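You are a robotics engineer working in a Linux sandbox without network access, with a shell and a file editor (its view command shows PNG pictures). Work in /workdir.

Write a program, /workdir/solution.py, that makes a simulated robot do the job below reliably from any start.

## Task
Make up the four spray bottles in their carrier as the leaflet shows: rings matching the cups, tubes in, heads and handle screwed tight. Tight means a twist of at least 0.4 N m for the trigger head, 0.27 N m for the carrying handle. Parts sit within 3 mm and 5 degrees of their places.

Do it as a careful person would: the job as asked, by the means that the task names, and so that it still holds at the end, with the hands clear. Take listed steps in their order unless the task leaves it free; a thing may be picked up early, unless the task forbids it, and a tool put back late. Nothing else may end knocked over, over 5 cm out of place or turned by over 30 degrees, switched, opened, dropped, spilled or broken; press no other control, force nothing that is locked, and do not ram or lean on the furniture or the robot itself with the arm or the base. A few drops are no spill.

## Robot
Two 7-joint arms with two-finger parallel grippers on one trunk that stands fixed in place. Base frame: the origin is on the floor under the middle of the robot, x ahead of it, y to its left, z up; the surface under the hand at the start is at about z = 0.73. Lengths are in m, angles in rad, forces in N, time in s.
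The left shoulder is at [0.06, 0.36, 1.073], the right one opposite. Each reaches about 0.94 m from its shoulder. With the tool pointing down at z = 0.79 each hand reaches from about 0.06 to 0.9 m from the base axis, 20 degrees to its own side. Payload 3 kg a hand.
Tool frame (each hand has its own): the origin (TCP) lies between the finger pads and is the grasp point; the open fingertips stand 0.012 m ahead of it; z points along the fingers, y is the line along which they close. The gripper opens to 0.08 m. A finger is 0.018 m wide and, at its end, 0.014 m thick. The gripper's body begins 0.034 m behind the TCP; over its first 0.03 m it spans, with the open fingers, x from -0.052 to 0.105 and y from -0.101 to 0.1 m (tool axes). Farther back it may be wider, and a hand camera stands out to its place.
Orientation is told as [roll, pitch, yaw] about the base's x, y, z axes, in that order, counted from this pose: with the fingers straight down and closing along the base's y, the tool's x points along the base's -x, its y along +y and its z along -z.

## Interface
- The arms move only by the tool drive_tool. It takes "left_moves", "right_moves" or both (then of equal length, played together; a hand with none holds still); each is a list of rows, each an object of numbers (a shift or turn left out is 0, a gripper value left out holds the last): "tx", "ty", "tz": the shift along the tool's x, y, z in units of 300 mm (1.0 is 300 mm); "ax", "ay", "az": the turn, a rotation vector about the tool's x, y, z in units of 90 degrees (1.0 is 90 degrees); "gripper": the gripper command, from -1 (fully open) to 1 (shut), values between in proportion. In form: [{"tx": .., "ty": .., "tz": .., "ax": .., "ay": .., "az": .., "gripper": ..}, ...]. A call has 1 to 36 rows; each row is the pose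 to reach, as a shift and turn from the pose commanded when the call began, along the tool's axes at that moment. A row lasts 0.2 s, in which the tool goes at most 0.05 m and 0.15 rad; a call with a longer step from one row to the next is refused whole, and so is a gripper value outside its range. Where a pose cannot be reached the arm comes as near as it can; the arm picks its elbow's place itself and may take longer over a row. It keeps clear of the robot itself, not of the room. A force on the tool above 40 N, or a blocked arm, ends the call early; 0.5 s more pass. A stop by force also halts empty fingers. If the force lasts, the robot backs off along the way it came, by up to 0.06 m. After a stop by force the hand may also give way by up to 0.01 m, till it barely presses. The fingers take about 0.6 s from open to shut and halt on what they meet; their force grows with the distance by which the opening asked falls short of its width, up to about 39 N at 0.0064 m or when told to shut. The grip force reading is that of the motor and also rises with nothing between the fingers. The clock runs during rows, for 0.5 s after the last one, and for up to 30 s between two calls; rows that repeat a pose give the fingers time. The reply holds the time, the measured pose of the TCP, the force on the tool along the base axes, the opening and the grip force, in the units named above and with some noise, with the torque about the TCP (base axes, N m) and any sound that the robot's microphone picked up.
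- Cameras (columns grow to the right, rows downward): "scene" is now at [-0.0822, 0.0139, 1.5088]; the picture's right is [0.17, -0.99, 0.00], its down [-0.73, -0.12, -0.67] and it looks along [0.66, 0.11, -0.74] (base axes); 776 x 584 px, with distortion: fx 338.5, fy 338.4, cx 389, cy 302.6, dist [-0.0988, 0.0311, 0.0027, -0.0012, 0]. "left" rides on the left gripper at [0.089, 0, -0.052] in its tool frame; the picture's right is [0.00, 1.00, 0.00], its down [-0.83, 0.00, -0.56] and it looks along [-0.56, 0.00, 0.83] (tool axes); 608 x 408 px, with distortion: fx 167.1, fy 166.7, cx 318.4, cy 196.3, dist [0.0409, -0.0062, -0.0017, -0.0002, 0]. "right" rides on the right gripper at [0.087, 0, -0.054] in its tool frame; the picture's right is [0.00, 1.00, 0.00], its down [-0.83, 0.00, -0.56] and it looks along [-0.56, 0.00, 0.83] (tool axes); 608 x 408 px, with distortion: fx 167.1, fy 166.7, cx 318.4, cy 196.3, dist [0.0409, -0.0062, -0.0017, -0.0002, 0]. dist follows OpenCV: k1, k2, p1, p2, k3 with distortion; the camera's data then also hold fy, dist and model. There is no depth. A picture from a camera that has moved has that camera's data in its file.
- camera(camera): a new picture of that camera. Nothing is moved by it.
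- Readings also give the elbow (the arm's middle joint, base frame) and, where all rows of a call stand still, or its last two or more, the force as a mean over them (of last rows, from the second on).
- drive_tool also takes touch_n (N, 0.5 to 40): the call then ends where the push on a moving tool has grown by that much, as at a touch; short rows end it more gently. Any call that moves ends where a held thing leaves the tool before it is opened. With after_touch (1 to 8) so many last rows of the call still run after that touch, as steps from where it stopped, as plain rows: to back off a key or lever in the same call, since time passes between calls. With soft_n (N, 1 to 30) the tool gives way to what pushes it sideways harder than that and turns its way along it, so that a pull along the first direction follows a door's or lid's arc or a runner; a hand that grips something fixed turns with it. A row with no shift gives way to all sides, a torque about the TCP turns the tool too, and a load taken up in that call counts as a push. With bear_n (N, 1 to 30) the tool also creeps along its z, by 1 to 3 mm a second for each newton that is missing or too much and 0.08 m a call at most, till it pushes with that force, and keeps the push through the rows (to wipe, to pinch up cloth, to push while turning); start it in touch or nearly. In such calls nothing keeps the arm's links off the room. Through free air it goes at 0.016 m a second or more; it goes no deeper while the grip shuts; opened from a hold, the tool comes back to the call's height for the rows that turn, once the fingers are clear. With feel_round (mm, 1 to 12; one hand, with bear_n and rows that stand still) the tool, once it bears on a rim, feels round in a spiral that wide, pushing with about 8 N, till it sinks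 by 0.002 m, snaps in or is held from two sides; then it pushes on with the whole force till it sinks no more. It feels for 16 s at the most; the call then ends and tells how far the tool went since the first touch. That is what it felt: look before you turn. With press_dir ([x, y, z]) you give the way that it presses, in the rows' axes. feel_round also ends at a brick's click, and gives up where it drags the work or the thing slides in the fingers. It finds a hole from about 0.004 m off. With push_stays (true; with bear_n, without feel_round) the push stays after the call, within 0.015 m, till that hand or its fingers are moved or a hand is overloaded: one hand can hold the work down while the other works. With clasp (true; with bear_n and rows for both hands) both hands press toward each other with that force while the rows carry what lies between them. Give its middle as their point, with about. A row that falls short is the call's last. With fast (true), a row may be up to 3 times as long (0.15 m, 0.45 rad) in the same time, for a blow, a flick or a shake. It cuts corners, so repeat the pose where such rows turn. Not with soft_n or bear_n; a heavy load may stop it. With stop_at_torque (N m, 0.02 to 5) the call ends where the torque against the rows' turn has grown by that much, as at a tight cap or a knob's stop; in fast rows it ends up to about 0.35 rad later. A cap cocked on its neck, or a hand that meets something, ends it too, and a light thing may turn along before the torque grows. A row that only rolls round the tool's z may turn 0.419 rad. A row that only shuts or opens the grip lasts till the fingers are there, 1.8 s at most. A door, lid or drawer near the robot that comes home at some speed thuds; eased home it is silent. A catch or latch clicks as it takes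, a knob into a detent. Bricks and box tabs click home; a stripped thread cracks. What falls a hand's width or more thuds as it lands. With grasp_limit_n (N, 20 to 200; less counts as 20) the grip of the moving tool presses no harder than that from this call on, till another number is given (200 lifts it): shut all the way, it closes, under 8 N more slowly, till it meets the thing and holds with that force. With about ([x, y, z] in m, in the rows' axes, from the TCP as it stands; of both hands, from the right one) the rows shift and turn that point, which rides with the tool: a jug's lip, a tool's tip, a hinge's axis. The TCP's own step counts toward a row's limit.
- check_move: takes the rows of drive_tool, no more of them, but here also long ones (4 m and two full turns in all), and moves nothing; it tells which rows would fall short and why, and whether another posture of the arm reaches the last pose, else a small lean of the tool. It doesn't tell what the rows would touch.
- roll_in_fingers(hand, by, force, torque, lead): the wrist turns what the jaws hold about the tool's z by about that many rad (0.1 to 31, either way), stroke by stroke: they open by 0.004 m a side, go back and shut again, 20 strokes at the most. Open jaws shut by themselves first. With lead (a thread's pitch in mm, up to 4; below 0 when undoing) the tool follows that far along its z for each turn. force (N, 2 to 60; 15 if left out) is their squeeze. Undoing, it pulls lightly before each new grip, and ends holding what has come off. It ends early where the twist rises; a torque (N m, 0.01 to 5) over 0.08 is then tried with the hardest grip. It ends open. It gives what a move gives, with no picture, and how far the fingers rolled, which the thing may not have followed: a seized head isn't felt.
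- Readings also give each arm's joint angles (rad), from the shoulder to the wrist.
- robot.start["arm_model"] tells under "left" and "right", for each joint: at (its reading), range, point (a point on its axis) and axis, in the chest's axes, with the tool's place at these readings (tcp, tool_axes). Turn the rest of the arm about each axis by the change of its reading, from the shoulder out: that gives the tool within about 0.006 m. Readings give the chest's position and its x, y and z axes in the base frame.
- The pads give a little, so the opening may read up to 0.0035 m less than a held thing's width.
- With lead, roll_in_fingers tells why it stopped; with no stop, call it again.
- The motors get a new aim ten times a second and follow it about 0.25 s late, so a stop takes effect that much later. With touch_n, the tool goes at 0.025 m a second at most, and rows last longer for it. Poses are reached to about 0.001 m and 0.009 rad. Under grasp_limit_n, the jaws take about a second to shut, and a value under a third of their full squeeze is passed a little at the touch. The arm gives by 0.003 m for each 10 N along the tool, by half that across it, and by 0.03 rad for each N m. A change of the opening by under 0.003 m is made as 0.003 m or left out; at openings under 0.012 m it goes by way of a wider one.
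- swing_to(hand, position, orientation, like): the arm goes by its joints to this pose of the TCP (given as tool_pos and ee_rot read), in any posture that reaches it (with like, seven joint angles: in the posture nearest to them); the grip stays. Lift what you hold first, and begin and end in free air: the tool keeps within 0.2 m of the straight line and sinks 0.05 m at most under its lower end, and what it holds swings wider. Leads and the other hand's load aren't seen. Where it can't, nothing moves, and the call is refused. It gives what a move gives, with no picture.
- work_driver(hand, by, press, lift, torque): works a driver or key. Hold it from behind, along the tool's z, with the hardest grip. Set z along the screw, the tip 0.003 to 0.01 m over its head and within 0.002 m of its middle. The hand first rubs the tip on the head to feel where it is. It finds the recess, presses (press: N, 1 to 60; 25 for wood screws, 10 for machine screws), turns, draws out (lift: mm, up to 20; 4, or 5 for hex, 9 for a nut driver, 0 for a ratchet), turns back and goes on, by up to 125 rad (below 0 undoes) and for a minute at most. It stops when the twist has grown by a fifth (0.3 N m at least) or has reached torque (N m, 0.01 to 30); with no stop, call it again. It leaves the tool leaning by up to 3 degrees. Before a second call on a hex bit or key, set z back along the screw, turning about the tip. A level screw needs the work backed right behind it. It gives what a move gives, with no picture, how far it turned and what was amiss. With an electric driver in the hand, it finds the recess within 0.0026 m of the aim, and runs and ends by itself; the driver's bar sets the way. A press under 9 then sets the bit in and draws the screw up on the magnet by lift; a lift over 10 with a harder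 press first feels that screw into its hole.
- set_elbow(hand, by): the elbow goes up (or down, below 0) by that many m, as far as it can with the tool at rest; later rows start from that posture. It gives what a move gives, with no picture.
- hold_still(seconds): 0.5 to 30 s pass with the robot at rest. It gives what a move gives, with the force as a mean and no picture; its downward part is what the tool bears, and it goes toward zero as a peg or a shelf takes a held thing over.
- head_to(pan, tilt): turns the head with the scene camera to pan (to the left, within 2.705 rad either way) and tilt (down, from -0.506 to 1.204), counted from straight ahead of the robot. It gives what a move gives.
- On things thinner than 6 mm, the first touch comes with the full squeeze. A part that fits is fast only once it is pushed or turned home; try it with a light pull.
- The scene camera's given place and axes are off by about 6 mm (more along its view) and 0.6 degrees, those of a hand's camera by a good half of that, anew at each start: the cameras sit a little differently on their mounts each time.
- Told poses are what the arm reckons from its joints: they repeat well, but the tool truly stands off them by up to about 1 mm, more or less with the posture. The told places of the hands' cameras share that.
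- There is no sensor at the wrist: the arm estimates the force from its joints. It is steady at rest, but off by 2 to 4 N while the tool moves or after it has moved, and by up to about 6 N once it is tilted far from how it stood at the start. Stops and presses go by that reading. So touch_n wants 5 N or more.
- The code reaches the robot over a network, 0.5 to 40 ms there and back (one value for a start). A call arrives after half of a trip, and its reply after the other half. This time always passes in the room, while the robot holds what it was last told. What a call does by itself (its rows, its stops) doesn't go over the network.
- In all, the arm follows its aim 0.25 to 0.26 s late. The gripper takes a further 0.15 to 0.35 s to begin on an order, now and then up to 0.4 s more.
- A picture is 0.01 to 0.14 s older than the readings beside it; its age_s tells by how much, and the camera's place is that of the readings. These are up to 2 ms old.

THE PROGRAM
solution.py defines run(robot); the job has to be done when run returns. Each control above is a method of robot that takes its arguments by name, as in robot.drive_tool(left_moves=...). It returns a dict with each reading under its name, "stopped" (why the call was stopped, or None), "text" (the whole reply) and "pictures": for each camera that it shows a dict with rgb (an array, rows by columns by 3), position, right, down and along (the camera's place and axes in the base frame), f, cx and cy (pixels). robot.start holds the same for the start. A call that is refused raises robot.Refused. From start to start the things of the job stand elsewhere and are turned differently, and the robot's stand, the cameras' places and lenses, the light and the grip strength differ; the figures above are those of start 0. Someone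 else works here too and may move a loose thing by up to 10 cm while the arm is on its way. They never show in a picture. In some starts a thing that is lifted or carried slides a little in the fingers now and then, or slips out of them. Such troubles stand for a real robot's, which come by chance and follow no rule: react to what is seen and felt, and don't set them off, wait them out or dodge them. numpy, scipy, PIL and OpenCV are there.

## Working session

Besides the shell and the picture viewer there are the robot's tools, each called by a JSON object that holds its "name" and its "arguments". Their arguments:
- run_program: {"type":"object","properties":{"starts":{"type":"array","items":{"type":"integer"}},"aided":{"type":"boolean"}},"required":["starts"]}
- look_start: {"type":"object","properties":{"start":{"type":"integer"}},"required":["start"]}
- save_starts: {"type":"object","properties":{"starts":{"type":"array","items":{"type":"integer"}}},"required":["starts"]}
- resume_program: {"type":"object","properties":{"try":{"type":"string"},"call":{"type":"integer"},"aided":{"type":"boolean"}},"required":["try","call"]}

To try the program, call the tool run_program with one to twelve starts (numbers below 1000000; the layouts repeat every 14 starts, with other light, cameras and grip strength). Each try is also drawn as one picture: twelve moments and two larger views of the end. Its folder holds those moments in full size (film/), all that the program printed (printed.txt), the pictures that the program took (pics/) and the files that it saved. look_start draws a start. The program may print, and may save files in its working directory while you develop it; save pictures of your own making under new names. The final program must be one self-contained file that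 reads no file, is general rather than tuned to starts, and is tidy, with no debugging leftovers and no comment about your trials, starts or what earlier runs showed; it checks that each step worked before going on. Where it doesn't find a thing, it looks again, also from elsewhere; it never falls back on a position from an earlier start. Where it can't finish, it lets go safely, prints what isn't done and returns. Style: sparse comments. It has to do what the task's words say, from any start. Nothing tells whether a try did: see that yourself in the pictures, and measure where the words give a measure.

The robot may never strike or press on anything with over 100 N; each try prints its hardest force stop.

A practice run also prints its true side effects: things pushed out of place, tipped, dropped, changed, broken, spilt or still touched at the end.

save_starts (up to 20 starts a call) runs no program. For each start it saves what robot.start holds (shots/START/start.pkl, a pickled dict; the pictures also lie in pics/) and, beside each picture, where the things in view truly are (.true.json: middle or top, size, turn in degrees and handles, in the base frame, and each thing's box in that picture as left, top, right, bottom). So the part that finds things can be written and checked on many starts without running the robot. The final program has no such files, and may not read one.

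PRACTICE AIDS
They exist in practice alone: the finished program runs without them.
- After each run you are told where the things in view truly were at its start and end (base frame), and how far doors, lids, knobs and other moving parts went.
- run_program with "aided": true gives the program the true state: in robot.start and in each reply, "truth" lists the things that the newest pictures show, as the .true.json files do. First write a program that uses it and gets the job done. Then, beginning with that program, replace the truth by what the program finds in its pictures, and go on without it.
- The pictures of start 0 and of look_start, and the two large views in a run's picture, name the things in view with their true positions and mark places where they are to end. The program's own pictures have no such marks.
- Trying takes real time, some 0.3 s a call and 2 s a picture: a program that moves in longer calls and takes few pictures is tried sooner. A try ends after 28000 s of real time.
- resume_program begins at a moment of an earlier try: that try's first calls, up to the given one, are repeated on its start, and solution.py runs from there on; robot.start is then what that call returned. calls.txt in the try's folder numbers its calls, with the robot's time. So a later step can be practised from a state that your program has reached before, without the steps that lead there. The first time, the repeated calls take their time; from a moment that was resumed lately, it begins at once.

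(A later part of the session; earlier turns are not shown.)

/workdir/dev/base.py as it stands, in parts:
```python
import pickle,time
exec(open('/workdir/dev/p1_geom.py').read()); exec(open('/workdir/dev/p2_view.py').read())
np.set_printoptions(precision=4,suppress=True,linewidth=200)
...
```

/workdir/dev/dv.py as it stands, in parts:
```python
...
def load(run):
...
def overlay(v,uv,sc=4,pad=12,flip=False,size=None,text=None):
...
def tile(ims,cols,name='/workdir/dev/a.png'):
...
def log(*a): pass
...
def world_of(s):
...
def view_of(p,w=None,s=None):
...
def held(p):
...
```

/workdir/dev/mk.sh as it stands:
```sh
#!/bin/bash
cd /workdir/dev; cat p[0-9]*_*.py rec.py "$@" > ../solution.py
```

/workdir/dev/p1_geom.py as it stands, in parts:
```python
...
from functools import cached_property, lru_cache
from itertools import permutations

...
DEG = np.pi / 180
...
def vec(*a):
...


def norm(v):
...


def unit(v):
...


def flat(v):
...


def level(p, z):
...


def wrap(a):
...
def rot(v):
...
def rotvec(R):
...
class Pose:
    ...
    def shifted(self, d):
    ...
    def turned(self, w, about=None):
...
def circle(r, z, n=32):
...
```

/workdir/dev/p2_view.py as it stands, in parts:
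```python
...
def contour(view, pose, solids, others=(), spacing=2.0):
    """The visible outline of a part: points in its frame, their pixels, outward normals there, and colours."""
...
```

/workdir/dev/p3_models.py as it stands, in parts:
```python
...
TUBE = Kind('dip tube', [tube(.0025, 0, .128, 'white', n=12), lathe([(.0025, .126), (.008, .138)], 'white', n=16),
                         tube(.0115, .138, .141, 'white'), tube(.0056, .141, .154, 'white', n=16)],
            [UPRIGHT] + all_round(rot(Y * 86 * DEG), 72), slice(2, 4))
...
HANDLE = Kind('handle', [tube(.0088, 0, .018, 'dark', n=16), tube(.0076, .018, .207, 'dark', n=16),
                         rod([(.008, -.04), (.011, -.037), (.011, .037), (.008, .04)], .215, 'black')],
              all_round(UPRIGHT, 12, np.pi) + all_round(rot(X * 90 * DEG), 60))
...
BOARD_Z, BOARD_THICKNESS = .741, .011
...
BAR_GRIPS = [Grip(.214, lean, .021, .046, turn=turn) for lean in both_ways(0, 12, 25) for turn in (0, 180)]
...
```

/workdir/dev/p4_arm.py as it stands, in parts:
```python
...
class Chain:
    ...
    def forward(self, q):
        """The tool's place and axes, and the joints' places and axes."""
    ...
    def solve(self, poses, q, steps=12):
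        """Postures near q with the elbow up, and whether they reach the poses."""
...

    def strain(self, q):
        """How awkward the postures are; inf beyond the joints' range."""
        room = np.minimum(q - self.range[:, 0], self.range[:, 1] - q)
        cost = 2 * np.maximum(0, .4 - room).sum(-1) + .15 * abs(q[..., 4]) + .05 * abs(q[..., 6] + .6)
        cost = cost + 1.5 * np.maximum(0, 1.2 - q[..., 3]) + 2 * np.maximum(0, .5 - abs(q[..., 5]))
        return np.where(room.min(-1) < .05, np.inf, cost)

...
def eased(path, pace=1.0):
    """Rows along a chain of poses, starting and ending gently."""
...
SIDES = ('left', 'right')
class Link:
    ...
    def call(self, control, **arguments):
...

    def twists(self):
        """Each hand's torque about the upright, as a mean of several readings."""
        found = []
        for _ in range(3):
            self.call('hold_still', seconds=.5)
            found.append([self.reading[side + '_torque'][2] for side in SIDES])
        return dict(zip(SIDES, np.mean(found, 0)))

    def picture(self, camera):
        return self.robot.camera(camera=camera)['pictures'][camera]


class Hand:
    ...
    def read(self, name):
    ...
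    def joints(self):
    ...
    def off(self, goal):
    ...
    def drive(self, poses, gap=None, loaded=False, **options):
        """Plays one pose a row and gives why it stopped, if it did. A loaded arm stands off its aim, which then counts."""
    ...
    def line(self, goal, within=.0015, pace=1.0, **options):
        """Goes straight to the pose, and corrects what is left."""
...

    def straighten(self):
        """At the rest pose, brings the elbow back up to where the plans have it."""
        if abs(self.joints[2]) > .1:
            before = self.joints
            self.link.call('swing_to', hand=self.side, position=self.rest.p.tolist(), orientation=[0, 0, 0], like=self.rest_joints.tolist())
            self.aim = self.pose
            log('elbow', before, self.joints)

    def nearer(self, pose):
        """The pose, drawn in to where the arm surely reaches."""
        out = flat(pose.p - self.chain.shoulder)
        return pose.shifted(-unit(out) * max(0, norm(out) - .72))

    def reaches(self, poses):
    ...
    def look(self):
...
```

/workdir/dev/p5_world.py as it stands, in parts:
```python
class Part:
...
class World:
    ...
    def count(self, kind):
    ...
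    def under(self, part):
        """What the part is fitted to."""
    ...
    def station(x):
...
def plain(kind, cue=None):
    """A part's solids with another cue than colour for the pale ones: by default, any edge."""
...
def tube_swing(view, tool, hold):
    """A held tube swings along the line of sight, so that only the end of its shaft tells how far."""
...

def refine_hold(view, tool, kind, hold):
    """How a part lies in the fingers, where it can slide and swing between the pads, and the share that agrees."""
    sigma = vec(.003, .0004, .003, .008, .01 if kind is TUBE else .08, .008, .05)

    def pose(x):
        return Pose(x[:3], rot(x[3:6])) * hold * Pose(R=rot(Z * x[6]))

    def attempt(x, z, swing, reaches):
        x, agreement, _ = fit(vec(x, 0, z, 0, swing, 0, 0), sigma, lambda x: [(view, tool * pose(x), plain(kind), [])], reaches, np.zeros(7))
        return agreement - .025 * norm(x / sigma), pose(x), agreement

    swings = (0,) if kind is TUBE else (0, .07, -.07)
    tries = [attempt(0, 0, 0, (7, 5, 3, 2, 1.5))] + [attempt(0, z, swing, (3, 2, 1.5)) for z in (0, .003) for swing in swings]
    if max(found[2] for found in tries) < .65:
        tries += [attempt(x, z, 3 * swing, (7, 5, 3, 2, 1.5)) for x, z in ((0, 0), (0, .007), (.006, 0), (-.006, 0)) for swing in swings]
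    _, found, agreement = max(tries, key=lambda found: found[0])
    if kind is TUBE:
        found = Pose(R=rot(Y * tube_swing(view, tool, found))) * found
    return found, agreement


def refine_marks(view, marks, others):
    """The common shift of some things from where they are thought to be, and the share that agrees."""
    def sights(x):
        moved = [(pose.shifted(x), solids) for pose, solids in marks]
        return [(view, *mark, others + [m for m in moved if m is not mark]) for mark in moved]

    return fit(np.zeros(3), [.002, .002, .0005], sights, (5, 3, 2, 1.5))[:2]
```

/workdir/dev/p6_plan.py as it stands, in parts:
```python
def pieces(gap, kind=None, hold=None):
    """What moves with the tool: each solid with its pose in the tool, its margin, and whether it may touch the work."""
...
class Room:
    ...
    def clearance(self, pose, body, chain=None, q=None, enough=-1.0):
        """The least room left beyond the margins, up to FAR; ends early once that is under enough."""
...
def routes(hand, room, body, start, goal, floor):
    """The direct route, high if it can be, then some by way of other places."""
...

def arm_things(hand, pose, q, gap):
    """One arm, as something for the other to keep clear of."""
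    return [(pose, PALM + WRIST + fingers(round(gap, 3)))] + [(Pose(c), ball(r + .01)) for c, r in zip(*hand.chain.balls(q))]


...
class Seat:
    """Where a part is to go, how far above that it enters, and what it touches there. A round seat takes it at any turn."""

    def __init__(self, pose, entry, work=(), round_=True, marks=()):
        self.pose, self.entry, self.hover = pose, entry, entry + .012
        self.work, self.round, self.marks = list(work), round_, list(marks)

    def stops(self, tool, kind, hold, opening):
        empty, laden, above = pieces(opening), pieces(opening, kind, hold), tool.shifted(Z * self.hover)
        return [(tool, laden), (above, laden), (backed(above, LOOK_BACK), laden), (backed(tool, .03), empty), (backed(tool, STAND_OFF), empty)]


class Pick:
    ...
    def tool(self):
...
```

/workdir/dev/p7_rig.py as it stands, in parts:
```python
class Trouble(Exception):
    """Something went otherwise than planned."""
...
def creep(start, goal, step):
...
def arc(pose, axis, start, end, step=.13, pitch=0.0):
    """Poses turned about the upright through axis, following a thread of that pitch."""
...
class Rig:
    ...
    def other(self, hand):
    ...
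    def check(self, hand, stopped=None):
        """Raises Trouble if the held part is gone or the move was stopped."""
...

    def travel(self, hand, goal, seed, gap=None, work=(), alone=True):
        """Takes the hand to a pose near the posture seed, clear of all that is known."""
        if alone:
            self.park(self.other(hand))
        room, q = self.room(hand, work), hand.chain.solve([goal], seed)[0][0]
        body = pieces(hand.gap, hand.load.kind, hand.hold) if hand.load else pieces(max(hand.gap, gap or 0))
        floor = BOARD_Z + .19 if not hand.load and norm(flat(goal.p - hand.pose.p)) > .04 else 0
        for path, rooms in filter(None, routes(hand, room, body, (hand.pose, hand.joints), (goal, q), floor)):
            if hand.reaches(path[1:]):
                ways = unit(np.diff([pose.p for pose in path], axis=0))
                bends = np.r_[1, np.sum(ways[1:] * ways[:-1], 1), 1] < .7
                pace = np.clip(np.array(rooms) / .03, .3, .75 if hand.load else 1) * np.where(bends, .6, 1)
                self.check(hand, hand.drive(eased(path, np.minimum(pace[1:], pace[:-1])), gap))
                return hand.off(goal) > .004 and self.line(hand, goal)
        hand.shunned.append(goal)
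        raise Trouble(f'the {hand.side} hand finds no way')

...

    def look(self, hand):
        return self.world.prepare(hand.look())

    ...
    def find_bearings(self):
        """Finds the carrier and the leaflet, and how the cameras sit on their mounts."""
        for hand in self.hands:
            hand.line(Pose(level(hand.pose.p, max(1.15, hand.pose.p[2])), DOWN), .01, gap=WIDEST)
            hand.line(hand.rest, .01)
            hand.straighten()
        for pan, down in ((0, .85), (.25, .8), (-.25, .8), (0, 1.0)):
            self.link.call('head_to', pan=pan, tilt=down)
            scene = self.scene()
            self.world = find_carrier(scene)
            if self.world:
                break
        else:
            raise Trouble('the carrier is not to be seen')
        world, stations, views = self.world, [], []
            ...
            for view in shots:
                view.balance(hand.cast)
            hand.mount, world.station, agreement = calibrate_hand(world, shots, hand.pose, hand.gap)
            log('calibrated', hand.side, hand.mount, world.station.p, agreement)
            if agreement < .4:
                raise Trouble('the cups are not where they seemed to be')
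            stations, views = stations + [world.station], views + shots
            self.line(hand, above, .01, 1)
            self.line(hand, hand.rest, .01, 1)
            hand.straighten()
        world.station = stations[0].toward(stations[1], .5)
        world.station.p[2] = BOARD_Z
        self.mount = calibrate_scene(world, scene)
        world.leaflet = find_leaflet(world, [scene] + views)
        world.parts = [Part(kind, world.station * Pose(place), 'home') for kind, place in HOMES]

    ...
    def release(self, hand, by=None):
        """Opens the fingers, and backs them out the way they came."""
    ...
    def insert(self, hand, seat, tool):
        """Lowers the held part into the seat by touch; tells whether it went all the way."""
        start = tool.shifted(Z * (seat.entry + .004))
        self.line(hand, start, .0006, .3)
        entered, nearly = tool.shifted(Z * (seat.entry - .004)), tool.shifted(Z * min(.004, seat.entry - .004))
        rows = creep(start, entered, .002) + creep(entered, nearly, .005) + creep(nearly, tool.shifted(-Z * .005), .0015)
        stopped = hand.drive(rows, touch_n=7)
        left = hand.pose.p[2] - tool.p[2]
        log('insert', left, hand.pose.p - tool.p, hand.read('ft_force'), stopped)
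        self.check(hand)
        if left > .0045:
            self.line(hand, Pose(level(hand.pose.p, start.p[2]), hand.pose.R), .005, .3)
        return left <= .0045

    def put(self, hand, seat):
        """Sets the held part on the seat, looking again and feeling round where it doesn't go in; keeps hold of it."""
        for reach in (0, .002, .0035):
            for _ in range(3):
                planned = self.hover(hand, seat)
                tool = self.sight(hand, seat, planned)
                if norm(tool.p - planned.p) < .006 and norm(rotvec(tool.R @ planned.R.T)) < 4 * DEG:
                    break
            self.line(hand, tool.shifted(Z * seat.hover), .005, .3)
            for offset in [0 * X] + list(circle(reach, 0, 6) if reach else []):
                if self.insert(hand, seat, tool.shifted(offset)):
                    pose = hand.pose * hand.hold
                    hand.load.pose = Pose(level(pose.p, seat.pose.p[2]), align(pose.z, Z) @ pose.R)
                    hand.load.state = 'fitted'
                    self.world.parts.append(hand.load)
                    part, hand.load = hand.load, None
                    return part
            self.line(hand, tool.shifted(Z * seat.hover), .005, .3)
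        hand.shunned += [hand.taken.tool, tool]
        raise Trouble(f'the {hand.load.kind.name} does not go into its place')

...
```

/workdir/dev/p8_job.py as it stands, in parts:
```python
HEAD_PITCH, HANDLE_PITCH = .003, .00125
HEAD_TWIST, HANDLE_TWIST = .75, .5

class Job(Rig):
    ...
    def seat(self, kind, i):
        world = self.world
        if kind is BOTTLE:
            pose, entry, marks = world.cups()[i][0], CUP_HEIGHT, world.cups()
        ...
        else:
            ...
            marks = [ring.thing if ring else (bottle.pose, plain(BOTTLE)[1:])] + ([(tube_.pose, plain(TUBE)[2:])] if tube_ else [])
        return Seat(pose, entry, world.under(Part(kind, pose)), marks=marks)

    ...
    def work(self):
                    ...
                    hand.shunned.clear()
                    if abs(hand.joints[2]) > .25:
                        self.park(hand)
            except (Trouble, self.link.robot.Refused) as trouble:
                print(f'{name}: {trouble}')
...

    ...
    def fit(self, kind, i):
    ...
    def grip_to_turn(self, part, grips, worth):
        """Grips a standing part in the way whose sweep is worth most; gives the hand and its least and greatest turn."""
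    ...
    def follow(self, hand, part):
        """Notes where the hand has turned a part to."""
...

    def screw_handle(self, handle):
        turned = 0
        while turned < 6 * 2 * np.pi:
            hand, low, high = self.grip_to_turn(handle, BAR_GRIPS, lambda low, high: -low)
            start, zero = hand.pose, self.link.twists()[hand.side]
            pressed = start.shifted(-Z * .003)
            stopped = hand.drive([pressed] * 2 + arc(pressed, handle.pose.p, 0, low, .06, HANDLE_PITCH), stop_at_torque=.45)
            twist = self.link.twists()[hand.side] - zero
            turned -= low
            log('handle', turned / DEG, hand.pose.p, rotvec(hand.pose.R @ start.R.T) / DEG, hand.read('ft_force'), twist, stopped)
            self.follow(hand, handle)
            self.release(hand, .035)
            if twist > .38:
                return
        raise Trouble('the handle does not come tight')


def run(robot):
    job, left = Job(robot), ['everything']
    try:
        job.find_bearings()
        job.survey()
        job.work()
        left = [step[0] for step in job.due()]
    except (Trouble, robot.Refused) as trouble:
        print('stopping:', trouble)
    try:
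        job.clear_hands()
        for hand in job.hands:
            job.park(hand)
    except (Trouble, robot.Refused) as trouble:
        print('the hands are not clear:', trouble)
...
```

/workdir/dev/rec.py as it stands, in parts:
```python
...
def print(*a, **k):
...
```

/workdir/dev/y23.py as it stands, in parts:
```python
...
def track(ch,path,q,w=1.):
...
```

```bash
cd /workdir/dev; cat > ed.py <<'E'
def sub(f,a,b):
    s=open(f).read(); assert s.count(a)==1,(f,s.count(a),a); open(f,'w').write(s.replace(a,b))
def between(f,a,b,new):
    s=open(f).read(); i=s.index(a); j=s.index(b,i); open(f,'w').write(s[:i]+new+s[j:])
E
python - <<'E'
from ed import *
sub('p4_arm.py','''    def strain(self, q):''','''    def track(self, poses, q):
        """The postures that the robot itself takes along the poses: it always turns its joints as little as it can."""
        found = []
        for pose in poses:
            for _ in range(3):
                p, R, points, ax = (a[0] for a in self.forward(q[None]))
                step = np.linalg.pinv(np.c_[np.cross(ax, p - points), ax].T, .01) @ np.r_[pose.p - p, rotvec(pose.R @ R.T)]
                q = np.clip(q + step, *self.range.T)
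            found.append(q)
        return np.array(found)

    def strain(self, q):''')
between('p4_arm.py','    def twists(self):','    def picture(self','''    def twists(self):
        """Each hand's torque about the upright, at rest."""
        self.call('hold_still', seconds=.5)
        return {side: self.reading[side + '_torque'][2] for side in SIDES}

''')
between('p4_arm.py','    def straighten(self):','    def nearer(self','''    def swing(self, q):
        """Takes another posture with the tool where it is."""
        stopped = self.link.call('swing_to', hand=self.side, like=q.tolist(),
                                 position=self.pose.p.tolist(), orientation=self.read('ee_rot').tolist())
        self.aim = self.pose
        return stopped

''')
sub('p6_plan.py','''def arm_things(''','''def elbow_keeps_clear(hand, room, path):
    """Whether the arm stays clear along a path, though its elbow drifts from where the plan has it."""
    qs = hand.chain.track(path, hand.joints)
    rooms = [room.clearance(pose, (), hand.chain, q) for pose, q in zip(path, qs)]
    log('track', qs[-1], min(rooms))
    return min(rooms) > min(rooms[0], 0) - .004 and abs(qs[:, 2]).max() < max(1.5, abs(qs[0, 2]) + .3)


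def elbow_up(hand, room, body):
    """The posture with the elbow up, if the arm has drifted from it and has room to swing there."""
    now = hand.joints
    seed = np.r_[wrap(now[:3] * (1, -1, 1) + (np.pi, 0, np.pi)), now[3:]] if abs(now[2]) > np.pi / 2 else now
    (q,), (ok,) = hand.chain.solve([hand.pose], seed, 25)
    if ok and abs(q[2] - now[2]) > .2 and np.isfinite(hand.chain.strain(q)):
        qs = np.linspace(now, q, 3 + int(5 * abs(q - now).max()))
        poses = [Pose(p, R) for p, R in zip(*hand.chain.forward(qs)[:2])]
        if min(room.clearance(pose, body) for pose in poses) > .008 and all(room.clearance(p, (), hand.chain, q) > 0 for p, q in zip(poses[1:], qs[1:])):
            return q


def arm_things(''')
between('p7_rig.py','    def travel(self','    def look(self, hand)','''    def straighten(self, hand, room, body):
        q = elbow_up(hand, room, body)
        if q is not None:
            before, pose = hand.joints, hand.pose
            self.check(hand, hand.swing(q))
            log('elbow', before, hand.joints, hand.off(pose))

    def travel(self, hand, goal, seed, gap=None, work=(), alone=True):
        """Takes the hand to a pose near the posture seed, clear of all that is known."""
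        if alone:
            self.park(self.other(hand))
        room, q = self.room(hand, work), hand.chain.solve([goal], seed)[0][0]
        body = pieces(hand.gap, hand.load.kind, hand.hold) if hand.load else pieces(max(hand.gap, gap or 0))
        floor = BOARD_Z + .19 if not hand.load and norm(flat(goal.p - hand.pose.p)) > .04 else 0
        self.straighten(hand, room, body)
        for path, rooms in filter(None, routes(hand, room, body, (hand.pose, hand.joints), (goal, q), floor)):
            if elbow_keeps_clear(hand, room, path) and hand.reaches(path[1:]):
                ways = unit(np.diff([pose.p for pose in path], axis=0))
                bends = np.r_[1, np.sum(ways[1:] * ways[:-1], 1), 1] < .7
                pace = np.clip(np.array(rooms) / .03, .3, .75 if hand.load else 1) * np.where(bends, .6, 1)
                self.check(hand, hand.drive(eased(path, np.minimum(pace[1:], pace[:-1])), gap))
                log('arrived', hand.joints)
                self.straighten(hand, room, body)
                return hand.off(goal) > .004 and self.line(hand, goal)
        hand.shunned.append(goal)
        raise Trouble(f'the {hand.side} hand finds no way')

    def park(self, hand):
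        if hand.off(hand.rest) > .02:
            self.travel(hand, hand.rest, hand.rest_joints, alone=False)

''')
sub('p7_rig.py','''            hand.line(hand.rest, .01)
            hand.straighten()
''','''            hand.line(hand.rest, .01)
            hand.swing(hand.rest_joints)
''')
sub('p7_rig.py','''            self.line(hand, hand.rest, .01, 1)
            hand.straighten()
''','''            self.line(hand, hand.rest, .01, 1)
''')
sub('p8_job.py','''                    if abs(hand.joints[2]) > .25:
                        self.park(hand)
''','')
between('p7_rig.py','        rows = creep(start, entered','    def put(self','''        rows = creep(start, entered, .002) + creep(entered, nearly, .005) + creep(nearly, tool.shifted(-Z * (seat.slack + .004)), .0015)
        touched = hand.drive(rows, touch_n=7)
        left = hand.pose.p[2] - tool.p[2]
        log('insert', left, hand.pose.p - tool.p, hand.read('ft_force'), touched)
        self.check(hand)
        if touched and -seat.slack < left < .0045:
            return True
        self.line(hand, Pose(level(hand.pose.p, start.p[2]), hand.pose.R), .005, .3)
        return False

''')
sub('p7_rig.py',"for reach in (0, .002, .0035):","for reach, count in ((0, 0), (.0016, 6), (.003, 10), (.0045, 14)):")
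sub('p7_rig.py',"[0 * X] + list(circle(reach, 0, 6) if reach else []):","[0 * X, *circle(reach, 0, count)]:")
sub('p6_plan.py','''    """Where a part is to go, how far above that it enters, and what it touches there. A round seat takes it at any turn."""

    def __init__(self, pose, entry, work=(), round_=True, marks=()):
        self.pose, self.entry, self.hover = pose, entry, entry + .012''','''    """Where a part is to go, how far above that it enters, and what it touches there. A round seat takes it at any turn.

    A part that sinks deeper by more than slack has missed the seat."""

    def __init__(self, pose, entry, work=(), round_=True, marks=(), slack=.006):
        self.pose, self.entry, self.hover, self.slack = pose, entry, entry + .012, slack''')
sub('p8_job.py',"return Seat(pose, entry, world.under(Part(kind, pose)), marks=marks)","return Seat(pose, entry, world.under(Part(kind, pose)), marks=marks, slack=.0025 if kind is HANDLE else .006)")
between('p5_world.py','def refine_hold(','def refine_marks(','''def refine_hold(view, tool, kind, hold):
    """How a part lies in the fingers, where it can slide, swing and roll between the pads, and the share that agrees."""
    by_bar = kind is HANDLE and abs(hold.R[1, 0]) < .5
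    sigma = vec(.003, .0004, .003, .008, .01 if kind is TUBE else .08, .008, .05)

    def pose(x):
        return Pose(x[:3], rot(x[3:6])) * hold.turned(hold.R[:, 0 if by_bar else 2] * x[6], 0 * X if by_bar else None)

    def attempt(x, z, swing, roll, reaches):
        x, agreement, _ = fit(vec(x, 0, z, 0, swing, 0, roll), sigma, lambda x: [(view, tool * pose(x), plain(kind), [])], reaches, np.zeros(7))
        return agreement - .025 * norm(x / sigma), pose(x), agreement

    swings, rolls = (0,) if kind is TUBE else (0, .07, -.07), (0, .04, -.04, .08, -.08) if by_bar else (0,)
    tries = [attempt(0, 0, 0, 0, (7, 5, 3, 2, 1.5))] + [attempt(0, z, swing, roll, (3, 2, 1.5)) for z in (0, .003) for swing in swings for roll in rolls]
    if max(found[2] for found in tries) < .65:
        tries += [attempt(x, z, 3 * swing, 0, (7, 5, 3, 2, 1.5)) for x, z in ((0, 0), (0, .007), (.006, 0), (-.006, 0)) for swing in swings]
    _, found, agreement = max(tries, key=lambda found: found[0])
    if kind is TUBE:
        found = Pose(R=rot(Y * tube_swing(view, tool, found))) * found
    return found, agreement


''')
between('p8_job.py','    def screw_handle(self','def run(robot)','''    def screw_handle(self, handle):
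        """Turns the handle, half a turn or so a grip; the carrier's nest holds against it."""
        for _ in range(20):
            hand, low, _ = self.grip_to_turn(handle, BAR_GRIPS, lambda low, high: -low)
            handle.done.add('begun')
            tight = self.turn_till_tight(hand, handle.pose.p, low)
            self.follow(hand, handle)
            self.release(hand)
            if tight:
                return
        raise Trouble('the handle does not come tight')

    def turn_till_tight(self, hand, axis, end):
        """Turns clockwise, at most to the angle end; where the twist seems to rise, goes on by small steps and reads it at rest."""
        start, zero, at, twists = hand.pose.shifted(-Z * .002), self.link.twists()[hand.side], 0, []
        hand.drive([start] * 2)
        while at > end + DEG:
            slowly = twists and (len(twists) < 3 or np.mean(twists[-3:]) > .22)
            to, before = max(end, at - 2 * DEG) if slowly else end, hand.aim
            rows = arc(start.shifted(Z * HANDLE_PITCH * at / (2 * np.pi)), axis, at, to, .06, HANDLE_PITCH)
            stopped = hand.drive(rows, loaded=True, **({} if slowly else {'stop_at_torque': .45}))
            self.check(hand, stopped and 'torque' not in stopped and stopped)
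            at -= (.2 - rotvec(hand.aim.R @ before.R.T)[2]) % (2 * np.pi) - .2
            twists = (twists if slowly else []) + [self.link.twists()[hand.side] - zero]
            log('handle', at / DEG, hand.pose.p, hand.read('ft_force'), zero, twists[-1], hand.gap, stopped and 'stop')
            if sum(twists[-2:]) > 2 * HANDLE_TWIST:
                return True
        return False


''')
sub('p8_job.py','HEAD_TWIST, HANDLE_TWIST = .75, .5','HEAD_TWIST, HANDLE_TWIST = .75, .62')
E
cat > y25.py <<'E'
from dv import *
ims=[]
for run,idx in (('023_start3',(29,)),('023_start8',(15,)),('022_start8',(16,17))):
  sh=load(run)
  for i in idx:
    p=sh[i]; w=world_of(p['state']); v=view_of(p,w); k,h=held(p); T=Pose(*p['pose']); t=time.time()
    f,a=refine_hold(v,T,k,h); print(run,i,f.p-h.p,rotvec(f.R@h.R.T)/DEG,a,time.time()-t,(T*f).p-w.station.p)
    ims.append(overlay(v,contour(v,T*f,k.solids)[1],size=560,pad=20))
tile(ims,4)
E
python y25.py
```

```text
023_start3 29 [ 0.0029  0.0146 -0.0003] [-3.4131  1.0621  1.1365] 0.8065843621399177 0.3412284851074219 [0.0025 0.0156 0.0881]
023_start8 15 [-0.0016  0.0001  0.0001] [-0.0926 -0.2239 -0.0298] 0.8820960698689956 0.33702516555786133 [ 0.0018 -0.0013  0.089 ]
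022_start8 16 [0.0027 0.001  0.0012] [-0.3127 -0.5224  0.0196] 0.8608695652173913 0.368105411529541 [0.0009 0.0031 0.0889]
022_start8 17 [-0.0026  0.0001  0.0012] [ 0.067  -1.5746 -0.4601] 0.7801724137931034 0.364243745803833 [ 0.001  -0.0027  0.088 ]
```

View /workdir/dev/a.png

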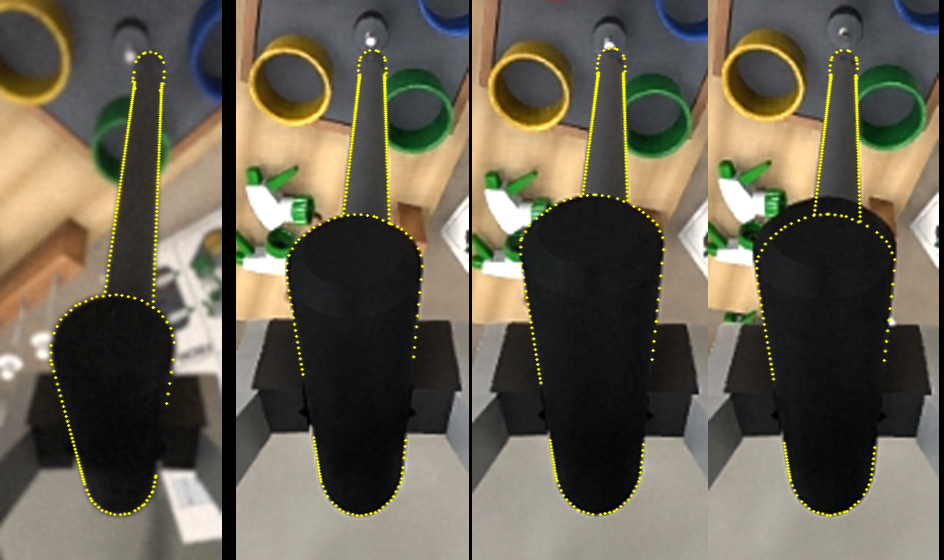

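```bash
cd /workdir/dev; python - <<'E'
from ed import *
sub('p5_world.py','''    swings, rolls = (0,) if kind is TUBE else (0, .07, -.07), (0, .04, -.04, .08, -.08) if by_bar else (0,)
    tries = [attempt(0, 0, 0, 0, (7, 5, 3, 2, 1.5))] + [attempt(0, z, swing, roll, (3, 2, 1.5)) for z in (0, .003) for swing in swings for roll in rolls]
''','''    swings = (0,) if kind is TUBE else (0, .07, -.07)
    slides, rolls = ((0, .003, -.003), (0, .04, -.04, .08, -.08)) if by_bar else ((0,), (0,))
    tries = [attempt(0, 0, 0, 0, (7, 5, 3, 2, 1.5))] + [attempt(*start, (3, 2, 1.5)) for start in product(slides, (0, .003), swings, rolls)]
''')
sub('p1_geom.py','import permutations','import permutations, product')
sub('p8_job.py',"'stop_at_torque': .45","'stop_at_torque': .4")
E
python y25.py; echo "" > x0.py; ./mk.sh x0.py
```

```text
023_start3 29 [ 0.003   0.0146 -0.0003] [-3.4119  1.0716  1.1504] 0.8125 0.7113792896270752 [0.0024 0.0156 0.0881]
023_start8 15 [-0.0015  0.0001  0.0001] [-0.0925 -0.2014 -0.0332] 0.8820960698689956 0.7199532985687256 [ 0.0018 -0.0012  0.089 ]
022_start8 16 [0.0027 0.001  0.0012] [-0.3133 -0.5214  0.02  ] 0.8658008658008658 0.6851799488067627 [0.0009 0.0031 0.0889]
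022_start8 17 [-0.0024  0.0002  0.0007] [ 0.0586 -2.4969 -0.587 ] 0.9217391304347826 0.6955001354217529 [ 0.001  -0.0025  0.0885]
```

{"name": "run_program", "arguments": {"starts": [0,2,3,5,8,9], "aided": true}}

```text
start 0: the program ran to its end; ended at 2352 s after 1302 calls; force stops 0; side effects: pressed on wallx- with the arm or base; picture: runs/024_start0/film.png
truly, at the start (base frame, m): clear bottle middle [0.498, 0.268, 0.816], turned 179.0 degrees; red neck ring middle [0.423, 0.433, 0.747], turned 9.0 degrees; dip tube middle [0.731, -0.143, 0.818], turned -90.0 degrees; clear bottle middle [0.422, 0.209, 0.816], turned 177.0 degrees; blue neck ring middle [0.501, 0.149, 0.747], turned -127.0 degrees; dip tube middle [0.73, -0.197, 0.818], turned -90.0 degrees; clear bottle middle [0.71, 0.24, 0.816], turned -90.0 degrees; yellow neck ring middle [0.449, 0.359, 0.747], turned 85.0 degrees; dip tube middle [0.729, -0.252, 0.818], turned -90.0 degrees; clear bottle middle [0.869, 0.319, 0.756], turned -97.0 degrees; green neck ring middle [0.612, 0.324, 0.747], turned -129.0 degrees; dip tube middle [0.73, -0.308, 0.818], turned -90.0 degrees; trigger head middle [0.44, -0.088, 0.754], turned 53.0 degrees; trigger head middle [0.539, -0.265, 0.754], turned 69.0 degrees; trigger head middle [0.525, -0.088, 0.754], turned 158.0 degrees; trigger head middle [0.426, -0.205, 0.753], turned 106.0 degrees
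truly, at the end (base frame, m): clear bottle middle [0.691, 0.106, 0.822], turned 128.0 degrees; red neck ring middle [0.588, 0.106, 0.874], turned -162.0 degrees; dip tube middle [0.691, 0.106, 0.836], turned -113.0 degrees; clear bottle middle [0.587, 0.005, 0.822], turned 136.0 degrees; blue neck ring middle [0.691, 0.106, 0.874], turned -176.0 degrees; dip tube middle [0.589, 0.107, 0.836], turned -172.0 degrees; clear bottle middle [0.693, 0.0, 0.822], turned 173.0 degrees; yellow neck ring middle [0.587, 0.004, 0.874], turned -15.0 degrees; dip tube middle [0.693, 0.001, 0.836], turned -162.0 degrees; clear bottle middle [0.589, 0.106, 0.822], turned 20.0 degrees; green neck ring middle [0.694, 0.0, 0.874], turned 178.0 degrees; dip tube middle [0.586, 0.005, 0.836], turned -99.0 degrees; trigger head middle [0.691, 0.121, 0.915], turned -90.0 degrees; trigger head middle [0.589, 0.122, 0.915], turned -91.0 degrees; trigger head middle [0.591, -0.01, 0.915], turned 104.0 degrees; trigger head middle [0.693, -0.016, 0.915], turned 90.0 degrees
fit: bottle at the red cup: the left hand finds no way
fit: bottle at the red cup: the bottle is not where it should be
run down: trigger head at the red cup: the right hand finds no way
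tighten: trigger head at the red cup: the right hand was stopped: stopped in row 11 (right hand): the arm was blocked; the command
tighten: trigger head at the red cup: the right hand was stopped: stopped in row 12 (right hand): the arm was blocked; the command
tighten: trigger head at the red cup: the right hand was stopped: stopped in row 12 (right hand): the arm was blocked; the command
tighten: trigger head at the red cup: the right hand was stopped: stopped in row 12 (right hand): the arm was blocked; the command
tighten: trigger head at the red cup: the right hand was stopped: stopped in row 12 (right hand): the arm was blocked; the command
fit: trigger head at the yellow cup: the right hand was stopped: stopped in row 3 (right hand): the arm was blocked; the commanded
the nozzle stays as it is: the right hand was stopped: stopped in row 20 (right hand): the arm was blocked (forearm on something outside); the commanded pose
screw handle: handle: the right hand was stopped: stopped in row 4 (right hand): the arm was blocked; the commanded pose is now th
the hands are not clear: the right hand was stopped: stopped in row 20 (right hand): the arm was blocked; the commanded pose is now the measured one
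done

start 2: the program ran to its end; ended at 440 s after 339 calls; force stops 0; side effects: none; picture: runs/024_start2/film.png
truly, at the start (base frame, m): clear bottle middle [0.483, 0.228, 0.816], turned -105.0 degrees; red neck ring middle [0.415, 0.514, 0.736], turned 67.0 degrees; dip tube middle [0.681, -0.143, 0.818], turned -90.0 degrees; clear bottle middle [0.583, 0.333, 0.816], turned -54.0 degrees; blue neck ring middle [0.49, 0.492, 0.745], turned -96.0 degrees; dip tube middle [0.68, -0.197, 0.818], turned -90.0 degrees; clear bottle middle [0.641, 0.21, 0.816], turned -105.0 degrees; yellow neck ring middle [0.364, 0.273, 0.745], turned -99.0 degrees; dip tube middle [0.679, -0.252, 0.818], turned -90.0 degrees; clear bottle middle [0.829, 0.426, 0.757], turned -84.0 degrees; green neck ring middle [0.359, 0.404, 0.744], turned 5.0 degrees; dip tube middle [0.68, -0.308, 0.818], turned -90.0 degrees; trigger head middle [0.455, 0.035, 0.754], turned -3.0 degrees; trigger head middle [0.489, -0.262, 0.754], turned 112.0 degrees; trigger head middle [0.547, -0.099, 0.754], turned -36.0 degrees; trigger head middle [0.539, -0.398, 0.746], turned -66.0 degrees
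truly, at the end (base frame, m): clear bottle middle [0.643, 0.107, 0.822], turned -117.0 degrees; red neck ring middle [0.415, 0.514, 0.736], turned 67.0 degrees; dip tube middle [0.681, -0.143, 0.818], turned -90.0 degrees; clear bottle middle [0.537, 0.002, 0.822], turned -70.0 degrees; blue neck ring middle [0.49, 0.492, 0.745], turned -96.0 degrees; dip tube middle [0.68, -0.197, 0.818], turned -90.0 degrees; clear bottle middle [0.642, 0.001, 0.822], turned -117.0 degrees; yellow neck ring middle [0.364, 0.273, 0.745], turned -99.0 degrees; dip tube middle [0.679, -0.252, 0.818], turned -90.0 degrees; clear bottle middle [0.829, 0.426, 0.757], turned -84.0 degrees; green neck ring middle [0.359, 0.404, 0.744], turned 5.0 degrees; dip tube middle [0.68, -0.307, 0.818], turned -90.0 degrees; trigger head middle [0.455, 0.035, 0.754], turned -3.0 degrees; trigger head middle [0.489, -0.262, 0.754], turned 112.0 degrees; trigger head middle [0.547, -0.099, 0.754], turned -36.0 degrees; trigger head middle [0.539, -0.398, 0.746], turned -66.0 degrees
fit: bottle at the green cup: the bottle slipped out of the fingers
fit: bottle at the red cup: no hand can take one
fit: bottle at the red cup: no hand can take one
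fit: bottle at the red cup: no hand can take one
fit: bottle at the red cup: no hand can take one
fit: bottle at the red cup: no hand can take one
fit: bottle at the red cup: no hand can take one
fit: bottle at the red cup: no hand can take one
fit: bottle at the red cup: no hand can take one
not done: fit: bottle at the red cup; fit: blue ring at the blue cup; fit: green ring at the green cup; fit: red ring at the red c

start 3: the program ran to its end; ended at 807 s after 553 calls; force stops 0; side effects: none; picture: runs/024_start3/film.png
truly, at the start (base frame, m): clear bottle middle [0.523, 0.058, 0.816], turned -59.0 degrees; red neck ring middle [0.737, 0.156, 0.747], turned -134.0 degrees; dip tube middle [0.831, -0.243, 0.818], turned -90.0 degrees; clear bottle middle [0.763, 0.281, 0.816], turned 81.0 degrees; blue neck ring middle [0.512, 0.237, 0.744], turned 27.0 degrees; dip tube middle [0.83, -0.297, 0.818], turned -90.0 degrees; clear bottle middle [0.824, 0.1, 0.816], turned -123.0 degrees; yellow neck ring middle [0.666, 0.357, 0.747], turned -58.0 degrees; dip tube middle [0.83, -0.352, 0.818], turned -90.0 degrees; clear bottle middle [0.906, 0.245, 0.805], turned 5.0 degrees; green neck ring middle [0.663, 0.282, 0.747], turned 43.0 degrees; dip tube middle [0.83, -0.408, 0.818], turned -90.0 degrees; trigger head middle [0.552, -0.095, 0.754], turned -93.0 degrees; trigger head middle [0.662, -0.45, 0.754], turned -117.0 degrees; trigger head middle [0.538, -0.425, 0.754], turned 0.0 degrees; trigger head middle [0.753, -0.333, 0.754], turned 34.0 degrees
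truly, at the end (base frame, m): clear bottle middle [0.792, -0.099, 0.822], turned -76.0 degrees; red neck ring middle [0.689, 0.01, 0.874], turned -165.0 degrees; dip tube middle [0.831, -0.243, 0.818], turned -90.0 degrees; clear bottle middle [0.687, -0.097, 0.822], turned -22.0 degrees; blue neck ring middle [0.793, 0.008, 0.874], turned -151.0 degrees; dip tube middle [0.83, -0.297, 0.818], turned -90.0 degrees; clear bottle middle [0.793, 0.008, 0.822], turned -121.0 degrees; yellow neck ring middle [0.688, -0.096, 0.874], turned -59.0 degrees; dip tube middle [0.83, -0.352, 0.818], turned -90.0 degrees; clear bottle middle [0.689, 0.009, 0.822], turned -120.0 degrees; green neck ring middle [0.793, -0.099, 0.874], turned -123.0 degrees; dip tube middle [0.83, -0.407, 0.818], turned -90.0 degrees; trigger head middle [0.552, -0.095, 0.754], turned -93.0 degrees; trigger head middle [0.662, -0.45, 0.754], turned -117.0 degrees; trigger head middle [0.538, -0.425, 0.754], turned 0.0 degrees; trigger head middle [0.753, -0.333, 0.754], turned 34.0 degrees
fit: bottle at the yellow cup: the bottle slipped out of the fingers
fit: yellow ring at the yellow cup: the left hand finds no way
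fit: dip tube at the blue cup: the dip tube is not where it should be
fit: dip tube at the blue cup: the dip tube is not where it should be
fit: dip tube at the blue cup: the dip tube is not where it should be
fit: dip tube at the blue cup: the dip tube is not where it should be
fit: dip tube at the blue cup: the dip tube is not where it should be
fit: dip tube at the blue cup: the dip tube is not where it should be
fit: dip tube at the blue cup: the dip tube is not where it should be
fit: dip tube at the blue cup: the dip tube is not where it should be
not done: fit: dip tube at the blue cup; fit: dip tube at the green cup; fit: dip tube at the red cup; fit: dip tube at the yellow

start 5: the program ran to its end; ended at 1632 s after 993 calls; force stops 1, the hardest at 45 N; side effects: none; picture: runs/024_start5/film.png
truly, at the start (base frame, m): clear bottle middle [0.537, 0.378, 0.816], turned 75.0 degrees; red neck ring middle [0.638, 0.396, 0.747], turned -21.0 degrees; dip tube middle [0.781, -0.193, 0.818], turned -90.0 degrees; clear bottle middle [0.67, 0.259, 0.816], turned 94.0 degrees; blue neck ring middle [0.651, 0.175, 0.747], turned 77.0 degrees; dip tube middle [0.78, -0.247, 0.818], turned -90.0 degrees; clear bottle middle [0.73, 0.174, 0.816], turned -82.0 degrees; yellow neck ring middle [0.532, 0.464, 0.736], turned 97.0 degrees; dip tube middle [0.78, -0.302, 0.818], turned -90.0 degrees; clear bottle middle [0.843, 0.303, 0.805], turned 120.0 degrees; green neck ring middle [0.531, 0.188, 0.747], turned -176.0 degrees; dip tube middle [0.78, -0.358, 0.818], turned -90.0 degrees; trigger head middle [0.603, -0.283, 0.754], turned 31.0 degrees; trigger head middle [0.529, -0.015, 0.754], turned -87.0 degrees; trigger head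 middle [0.634, -0.383, 0.754], turned -79.0 degrees; trigger head middle [0.464, -0.266, 0.749], turned 123.0 degrees
truly, at the end (base frame, m): clear bottle middle [0.756, -0.136, 0.768], turned 88.0 degrees; red neck ring middle [0.638, 0.396, 0.747], turned -21.0 degrees; dip tube middle [0.781, -0.193, 0.818], turned -90.0 degrees; clear bottle middle [0.692, -0.033, 0.803], turned 173.0 degrees; blue neck ring middle [0.651, 0.175, 0.747], turned 77.0 degrees; dip tube middle [0.78, -0.247, 0.818], turned -90.0 degrees; clear bottle middle [0.704, 0.168, 0.772], turned -102.0 degrees; yellow neck ring middle [0.532, 0.464, 0.736], turned 97.0 degrees; dip tube middle [0.78, -0.302, 0.818], turned -90.0 degrees; clear bottle middle [0.745, -0.045, 0.822], turned 100.0 degrees; green neck ring middle [0.531, 0.188, 0.747], turned -176.0 degrees; dip tube middle [0.78, -0.357, 0.818], turned -90.0 degrees; trigger head middle [0.604, -0.283, 0.754], turned 31.0 degrees; trigger head middle [0.529, -0.015, 0.754], turned -87.0 degrees; trigger head middle [0.634, -0.383, 0.754], turned -79.0 degrees; trigger head middle [0.462, -0.266, 0.749], turned 121.0 degrees
fit: bottle at the green cup: the bottle is not where it should be
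fit: bottle at the green cup: the bottle can not be put in place as it is held
fit: bottle at the green cup: the bottle does not go into its place
fit: bottle at the green cup: the bottle slipped out of the fingers
fit: bottle at the green cup: the left hand was stopped: stopped in row 3 (left hand): the force on the tool passed its limit at 4
fit: bottle at the green cup: the bottle does not go into its place
fit: bottle at the green cup: no hand can take one
fit: bottle at the green cup: no hand can take one
not done: fit: bottle at the green cup; fit: bottle at the blue cup; fit: bottle at the yellow cup; fit: bottle at the red cup; fi

start 8: the program ran to its end; ended at 1888 s after 989 calls; force stops 0; side effects: none; picture: runs/024_start8/film.png
truly, at the start (base frame, m): clear bottle middle [0.44, 0.152, 0.816], turned 85.0 degrees; red neck ring middle [0.45, 0.358, 0.747], turned 167.0 degrees; dip tube middle [0.581, -0.193, 0.818], turned -90.0 degrees; clear bottle middle [0.274, 0.249, 0.816], turned 17.0 degrees; blue neck ring middle [0.412, 0.237, 0.747], turned 160.0 degrees; dip tube middle [0.58, -0.247, 0.818], turned -90.0 degrees; clear bottle middle [0.56, 0.19, 0.816], turned -90.0 degrees; yellow neck ring middle [0.303, 0.463, 0.736], turned 104.0 degrees; dip tube middle [0.58, -0.302, 0.818], turned -90.0 degrees; clear bottle middle [0.709, 0.496, 0.757], turned -80.0 degrees; green neck ring middle [0.326, 0.018, 0.747], turned 100.0 degrees; dip tube middle [0.58, -0.357, 0.818], turned -90.0 degrees; trigger head middle [0.476, -0.45, 0.744], turned -54.0 degrees; trigger head middle [0.308, -0.356, 0.754], turned -76.0 degrees; trigger head middle [0.442, -0.184, 0.754], turned -70.0 degrees; trigger head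 middle [0.435, -0.268, 0.754], turned -1.0 degrees
truly, at the end (base frame, m): clear bottle middle [0.542, 0.058, 0.822], turned 61.0 degrees; red neck ring middle [0.438, 0.057, 0.874], turned 57.0 degrees; clear bottle middle [0.437, 0.057, 0.822], turned -104.0 degrees; blue neck ring middle [0.542, 0.058, 0.874], turned 121.0 degrees; dip tube middle [0.541, -0.048, 0.836], turned -168.0 degrees; clear bottle middle [0.54, -0.048, 0.822], turned 153.0 degrees; yellow neck ring middle [0.435, -0.046, 0.874], turned -34.0 degrees; dip tube middle [0.436, 0.057, 0.836], turned -164.0 degrees; clear bottle middle [0.435, -0.047, 0.822], turned -62.0 degrees; green neck ring middle [0.539, -0.048, 0.874], turned 25.0 degrees; dip tube middle [0.434, -0.047, 0.836], turned -80.0 degrees; trigger head middle [0.435, -0.062, 0.915], turned 90.0 degrees; trigger head middle [0.437, 0.072, 0.915], turned -90.0 degrees; trigger head middle [0.54, -0.064, 0.915], turned 90.0 degrees; trigger head middle [0.541, 0.074, 0.915], turned -90.0 degrees; carrying handle middle [0.49, 0.006, 0.884], turned -75.0 degrees
fit: red ring at the red cup: the red ring slipped out of the fingers
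fit: trigger head at the blue cup: the trigger head can not be put in place as it is held
fit: trigger head at the yellow cup: the right hand was stopped: stopped in row 21 (right hand): the arm was blocked; the commande
done

start 9: the program ran to its end; ended at 2387 s after 1373 calls; force stops 0; side effects: none; picture: runs/024_start9/film.png
truly, at the start (base frame, m): clear bottle middle [0.539, 0.312, 0.816], turned -77.0 degrees; red neck ring middle [0.552, 0.053, 0.747], turned 102.0 degrees; dip tube middle [0.681, -0.293, 0.818], turned -90.0 degrees; clear bottle middle [0.413, 0.136, 0.816], turned 113.0 degrees; blue neck ring middle [0.431, -0.01, 0.747], turned -112.0 degrees; dip tube middle [0.68, -0.347, 0.818], turned -90.0 degrees; clear bottle middle [0.681, 0.364, 0.805], turned -116.0 degrees; yellow neck ring middle [0.361, 0.295, 0.744], turned 25.0 degrees; dip tube middle [0.679, -0.401, 0.818], turned -90.0 degrees; clear bottle middle [0.684, 0.198, 0.816], turned 134.0 degrees; green neck ring middle [0.392, -0.087, 0.747], turned -21.0 degrees; dip tube middle [0.681, -0.458, 0.818], turned -90.0 degrees; trigger head middle [0.581, -0.248, 0.754], turned 11.0 degrees; trigger head middle [0.551, -0.345, 0.757], turned -167.0 degrees; trigger head middle [0.406, -0.495, 0.754], turned 116.0 degrees; trigger head middle [0.435, -0.299, 0.757], turned 127.0 degrees
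truly, at the end (base frame, m): clear bottle middle [0.537, -0.145, 0.822], turned -88.0 degrees; red neck ring middle [0.537, -0.041, 0.874], turned 135.0 degrees; dip tube middle [0.589, -0.122, 0.791], turned -15.0 degrees; clear bottle middle [0.643, -0.149, 0.822], turned 90.0 degrees; blue neck ring middle [0.589, -0.165, 0.779], turned -29.0 degrees; dip tube middle [0.644, -0.15, 0.836], turned -105.0 degrees; clear bottle middle [0.537, -0.041, 0.822], turned -102.0 degrees; yellow neck ring middle [0.537, -0.146, 0.874], turned -118.0 degrees; dip tube middle [0.537, -0.042, 0.836], turned -61.0 degrees; clear bottle middle [0.594, -0.11, 0.808], turned 155.0 degrees; green neck ring middle [0.644, -0.149, 0.874], turned -26.0 degrees; dip tube middle [0.538, -0.145, 0.836], turned -61.0 degrees; trigger head middle [0.584, -0.258, 0.754], turned 10.0 degrees; trigger head middle [0.546, -0.345, 0.757], turned -167.0 degrees; trigger head middle [0.571, -0.199, 0.769], turned 5.0 degrees; trigger head middle [0.436, -0.295, 0.756], turned 128.0 degrees
fit: bottle at the blue cup: the bottle slipped out of the fingers
fit: trigger head at the blue cup: the trigger head is not where it should be
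fit: trigger head at the blue cup: the fingers met something on their way to the trigger head
fit: trigger head at the blue cup: the fingers met something on their way to the trigger head
fit: trigger head at the blue cup: the trigger head can not be put in place as it is held
fit: trigger head at the blue cup: the fingers met something on their way to the trigger head
fit: trigger head at the blue cup: the trigger head does not go into its place
fit: trigger head at the blue cup: the fingers met something on their way to the trigger head
fit: trigger head at the blue cup: the trigger head does not go into its place
not done: fit: trigger head at the blue cup; run down: trigger head at the blue cup; tighten: trigger head at the blue cup; aim no
```

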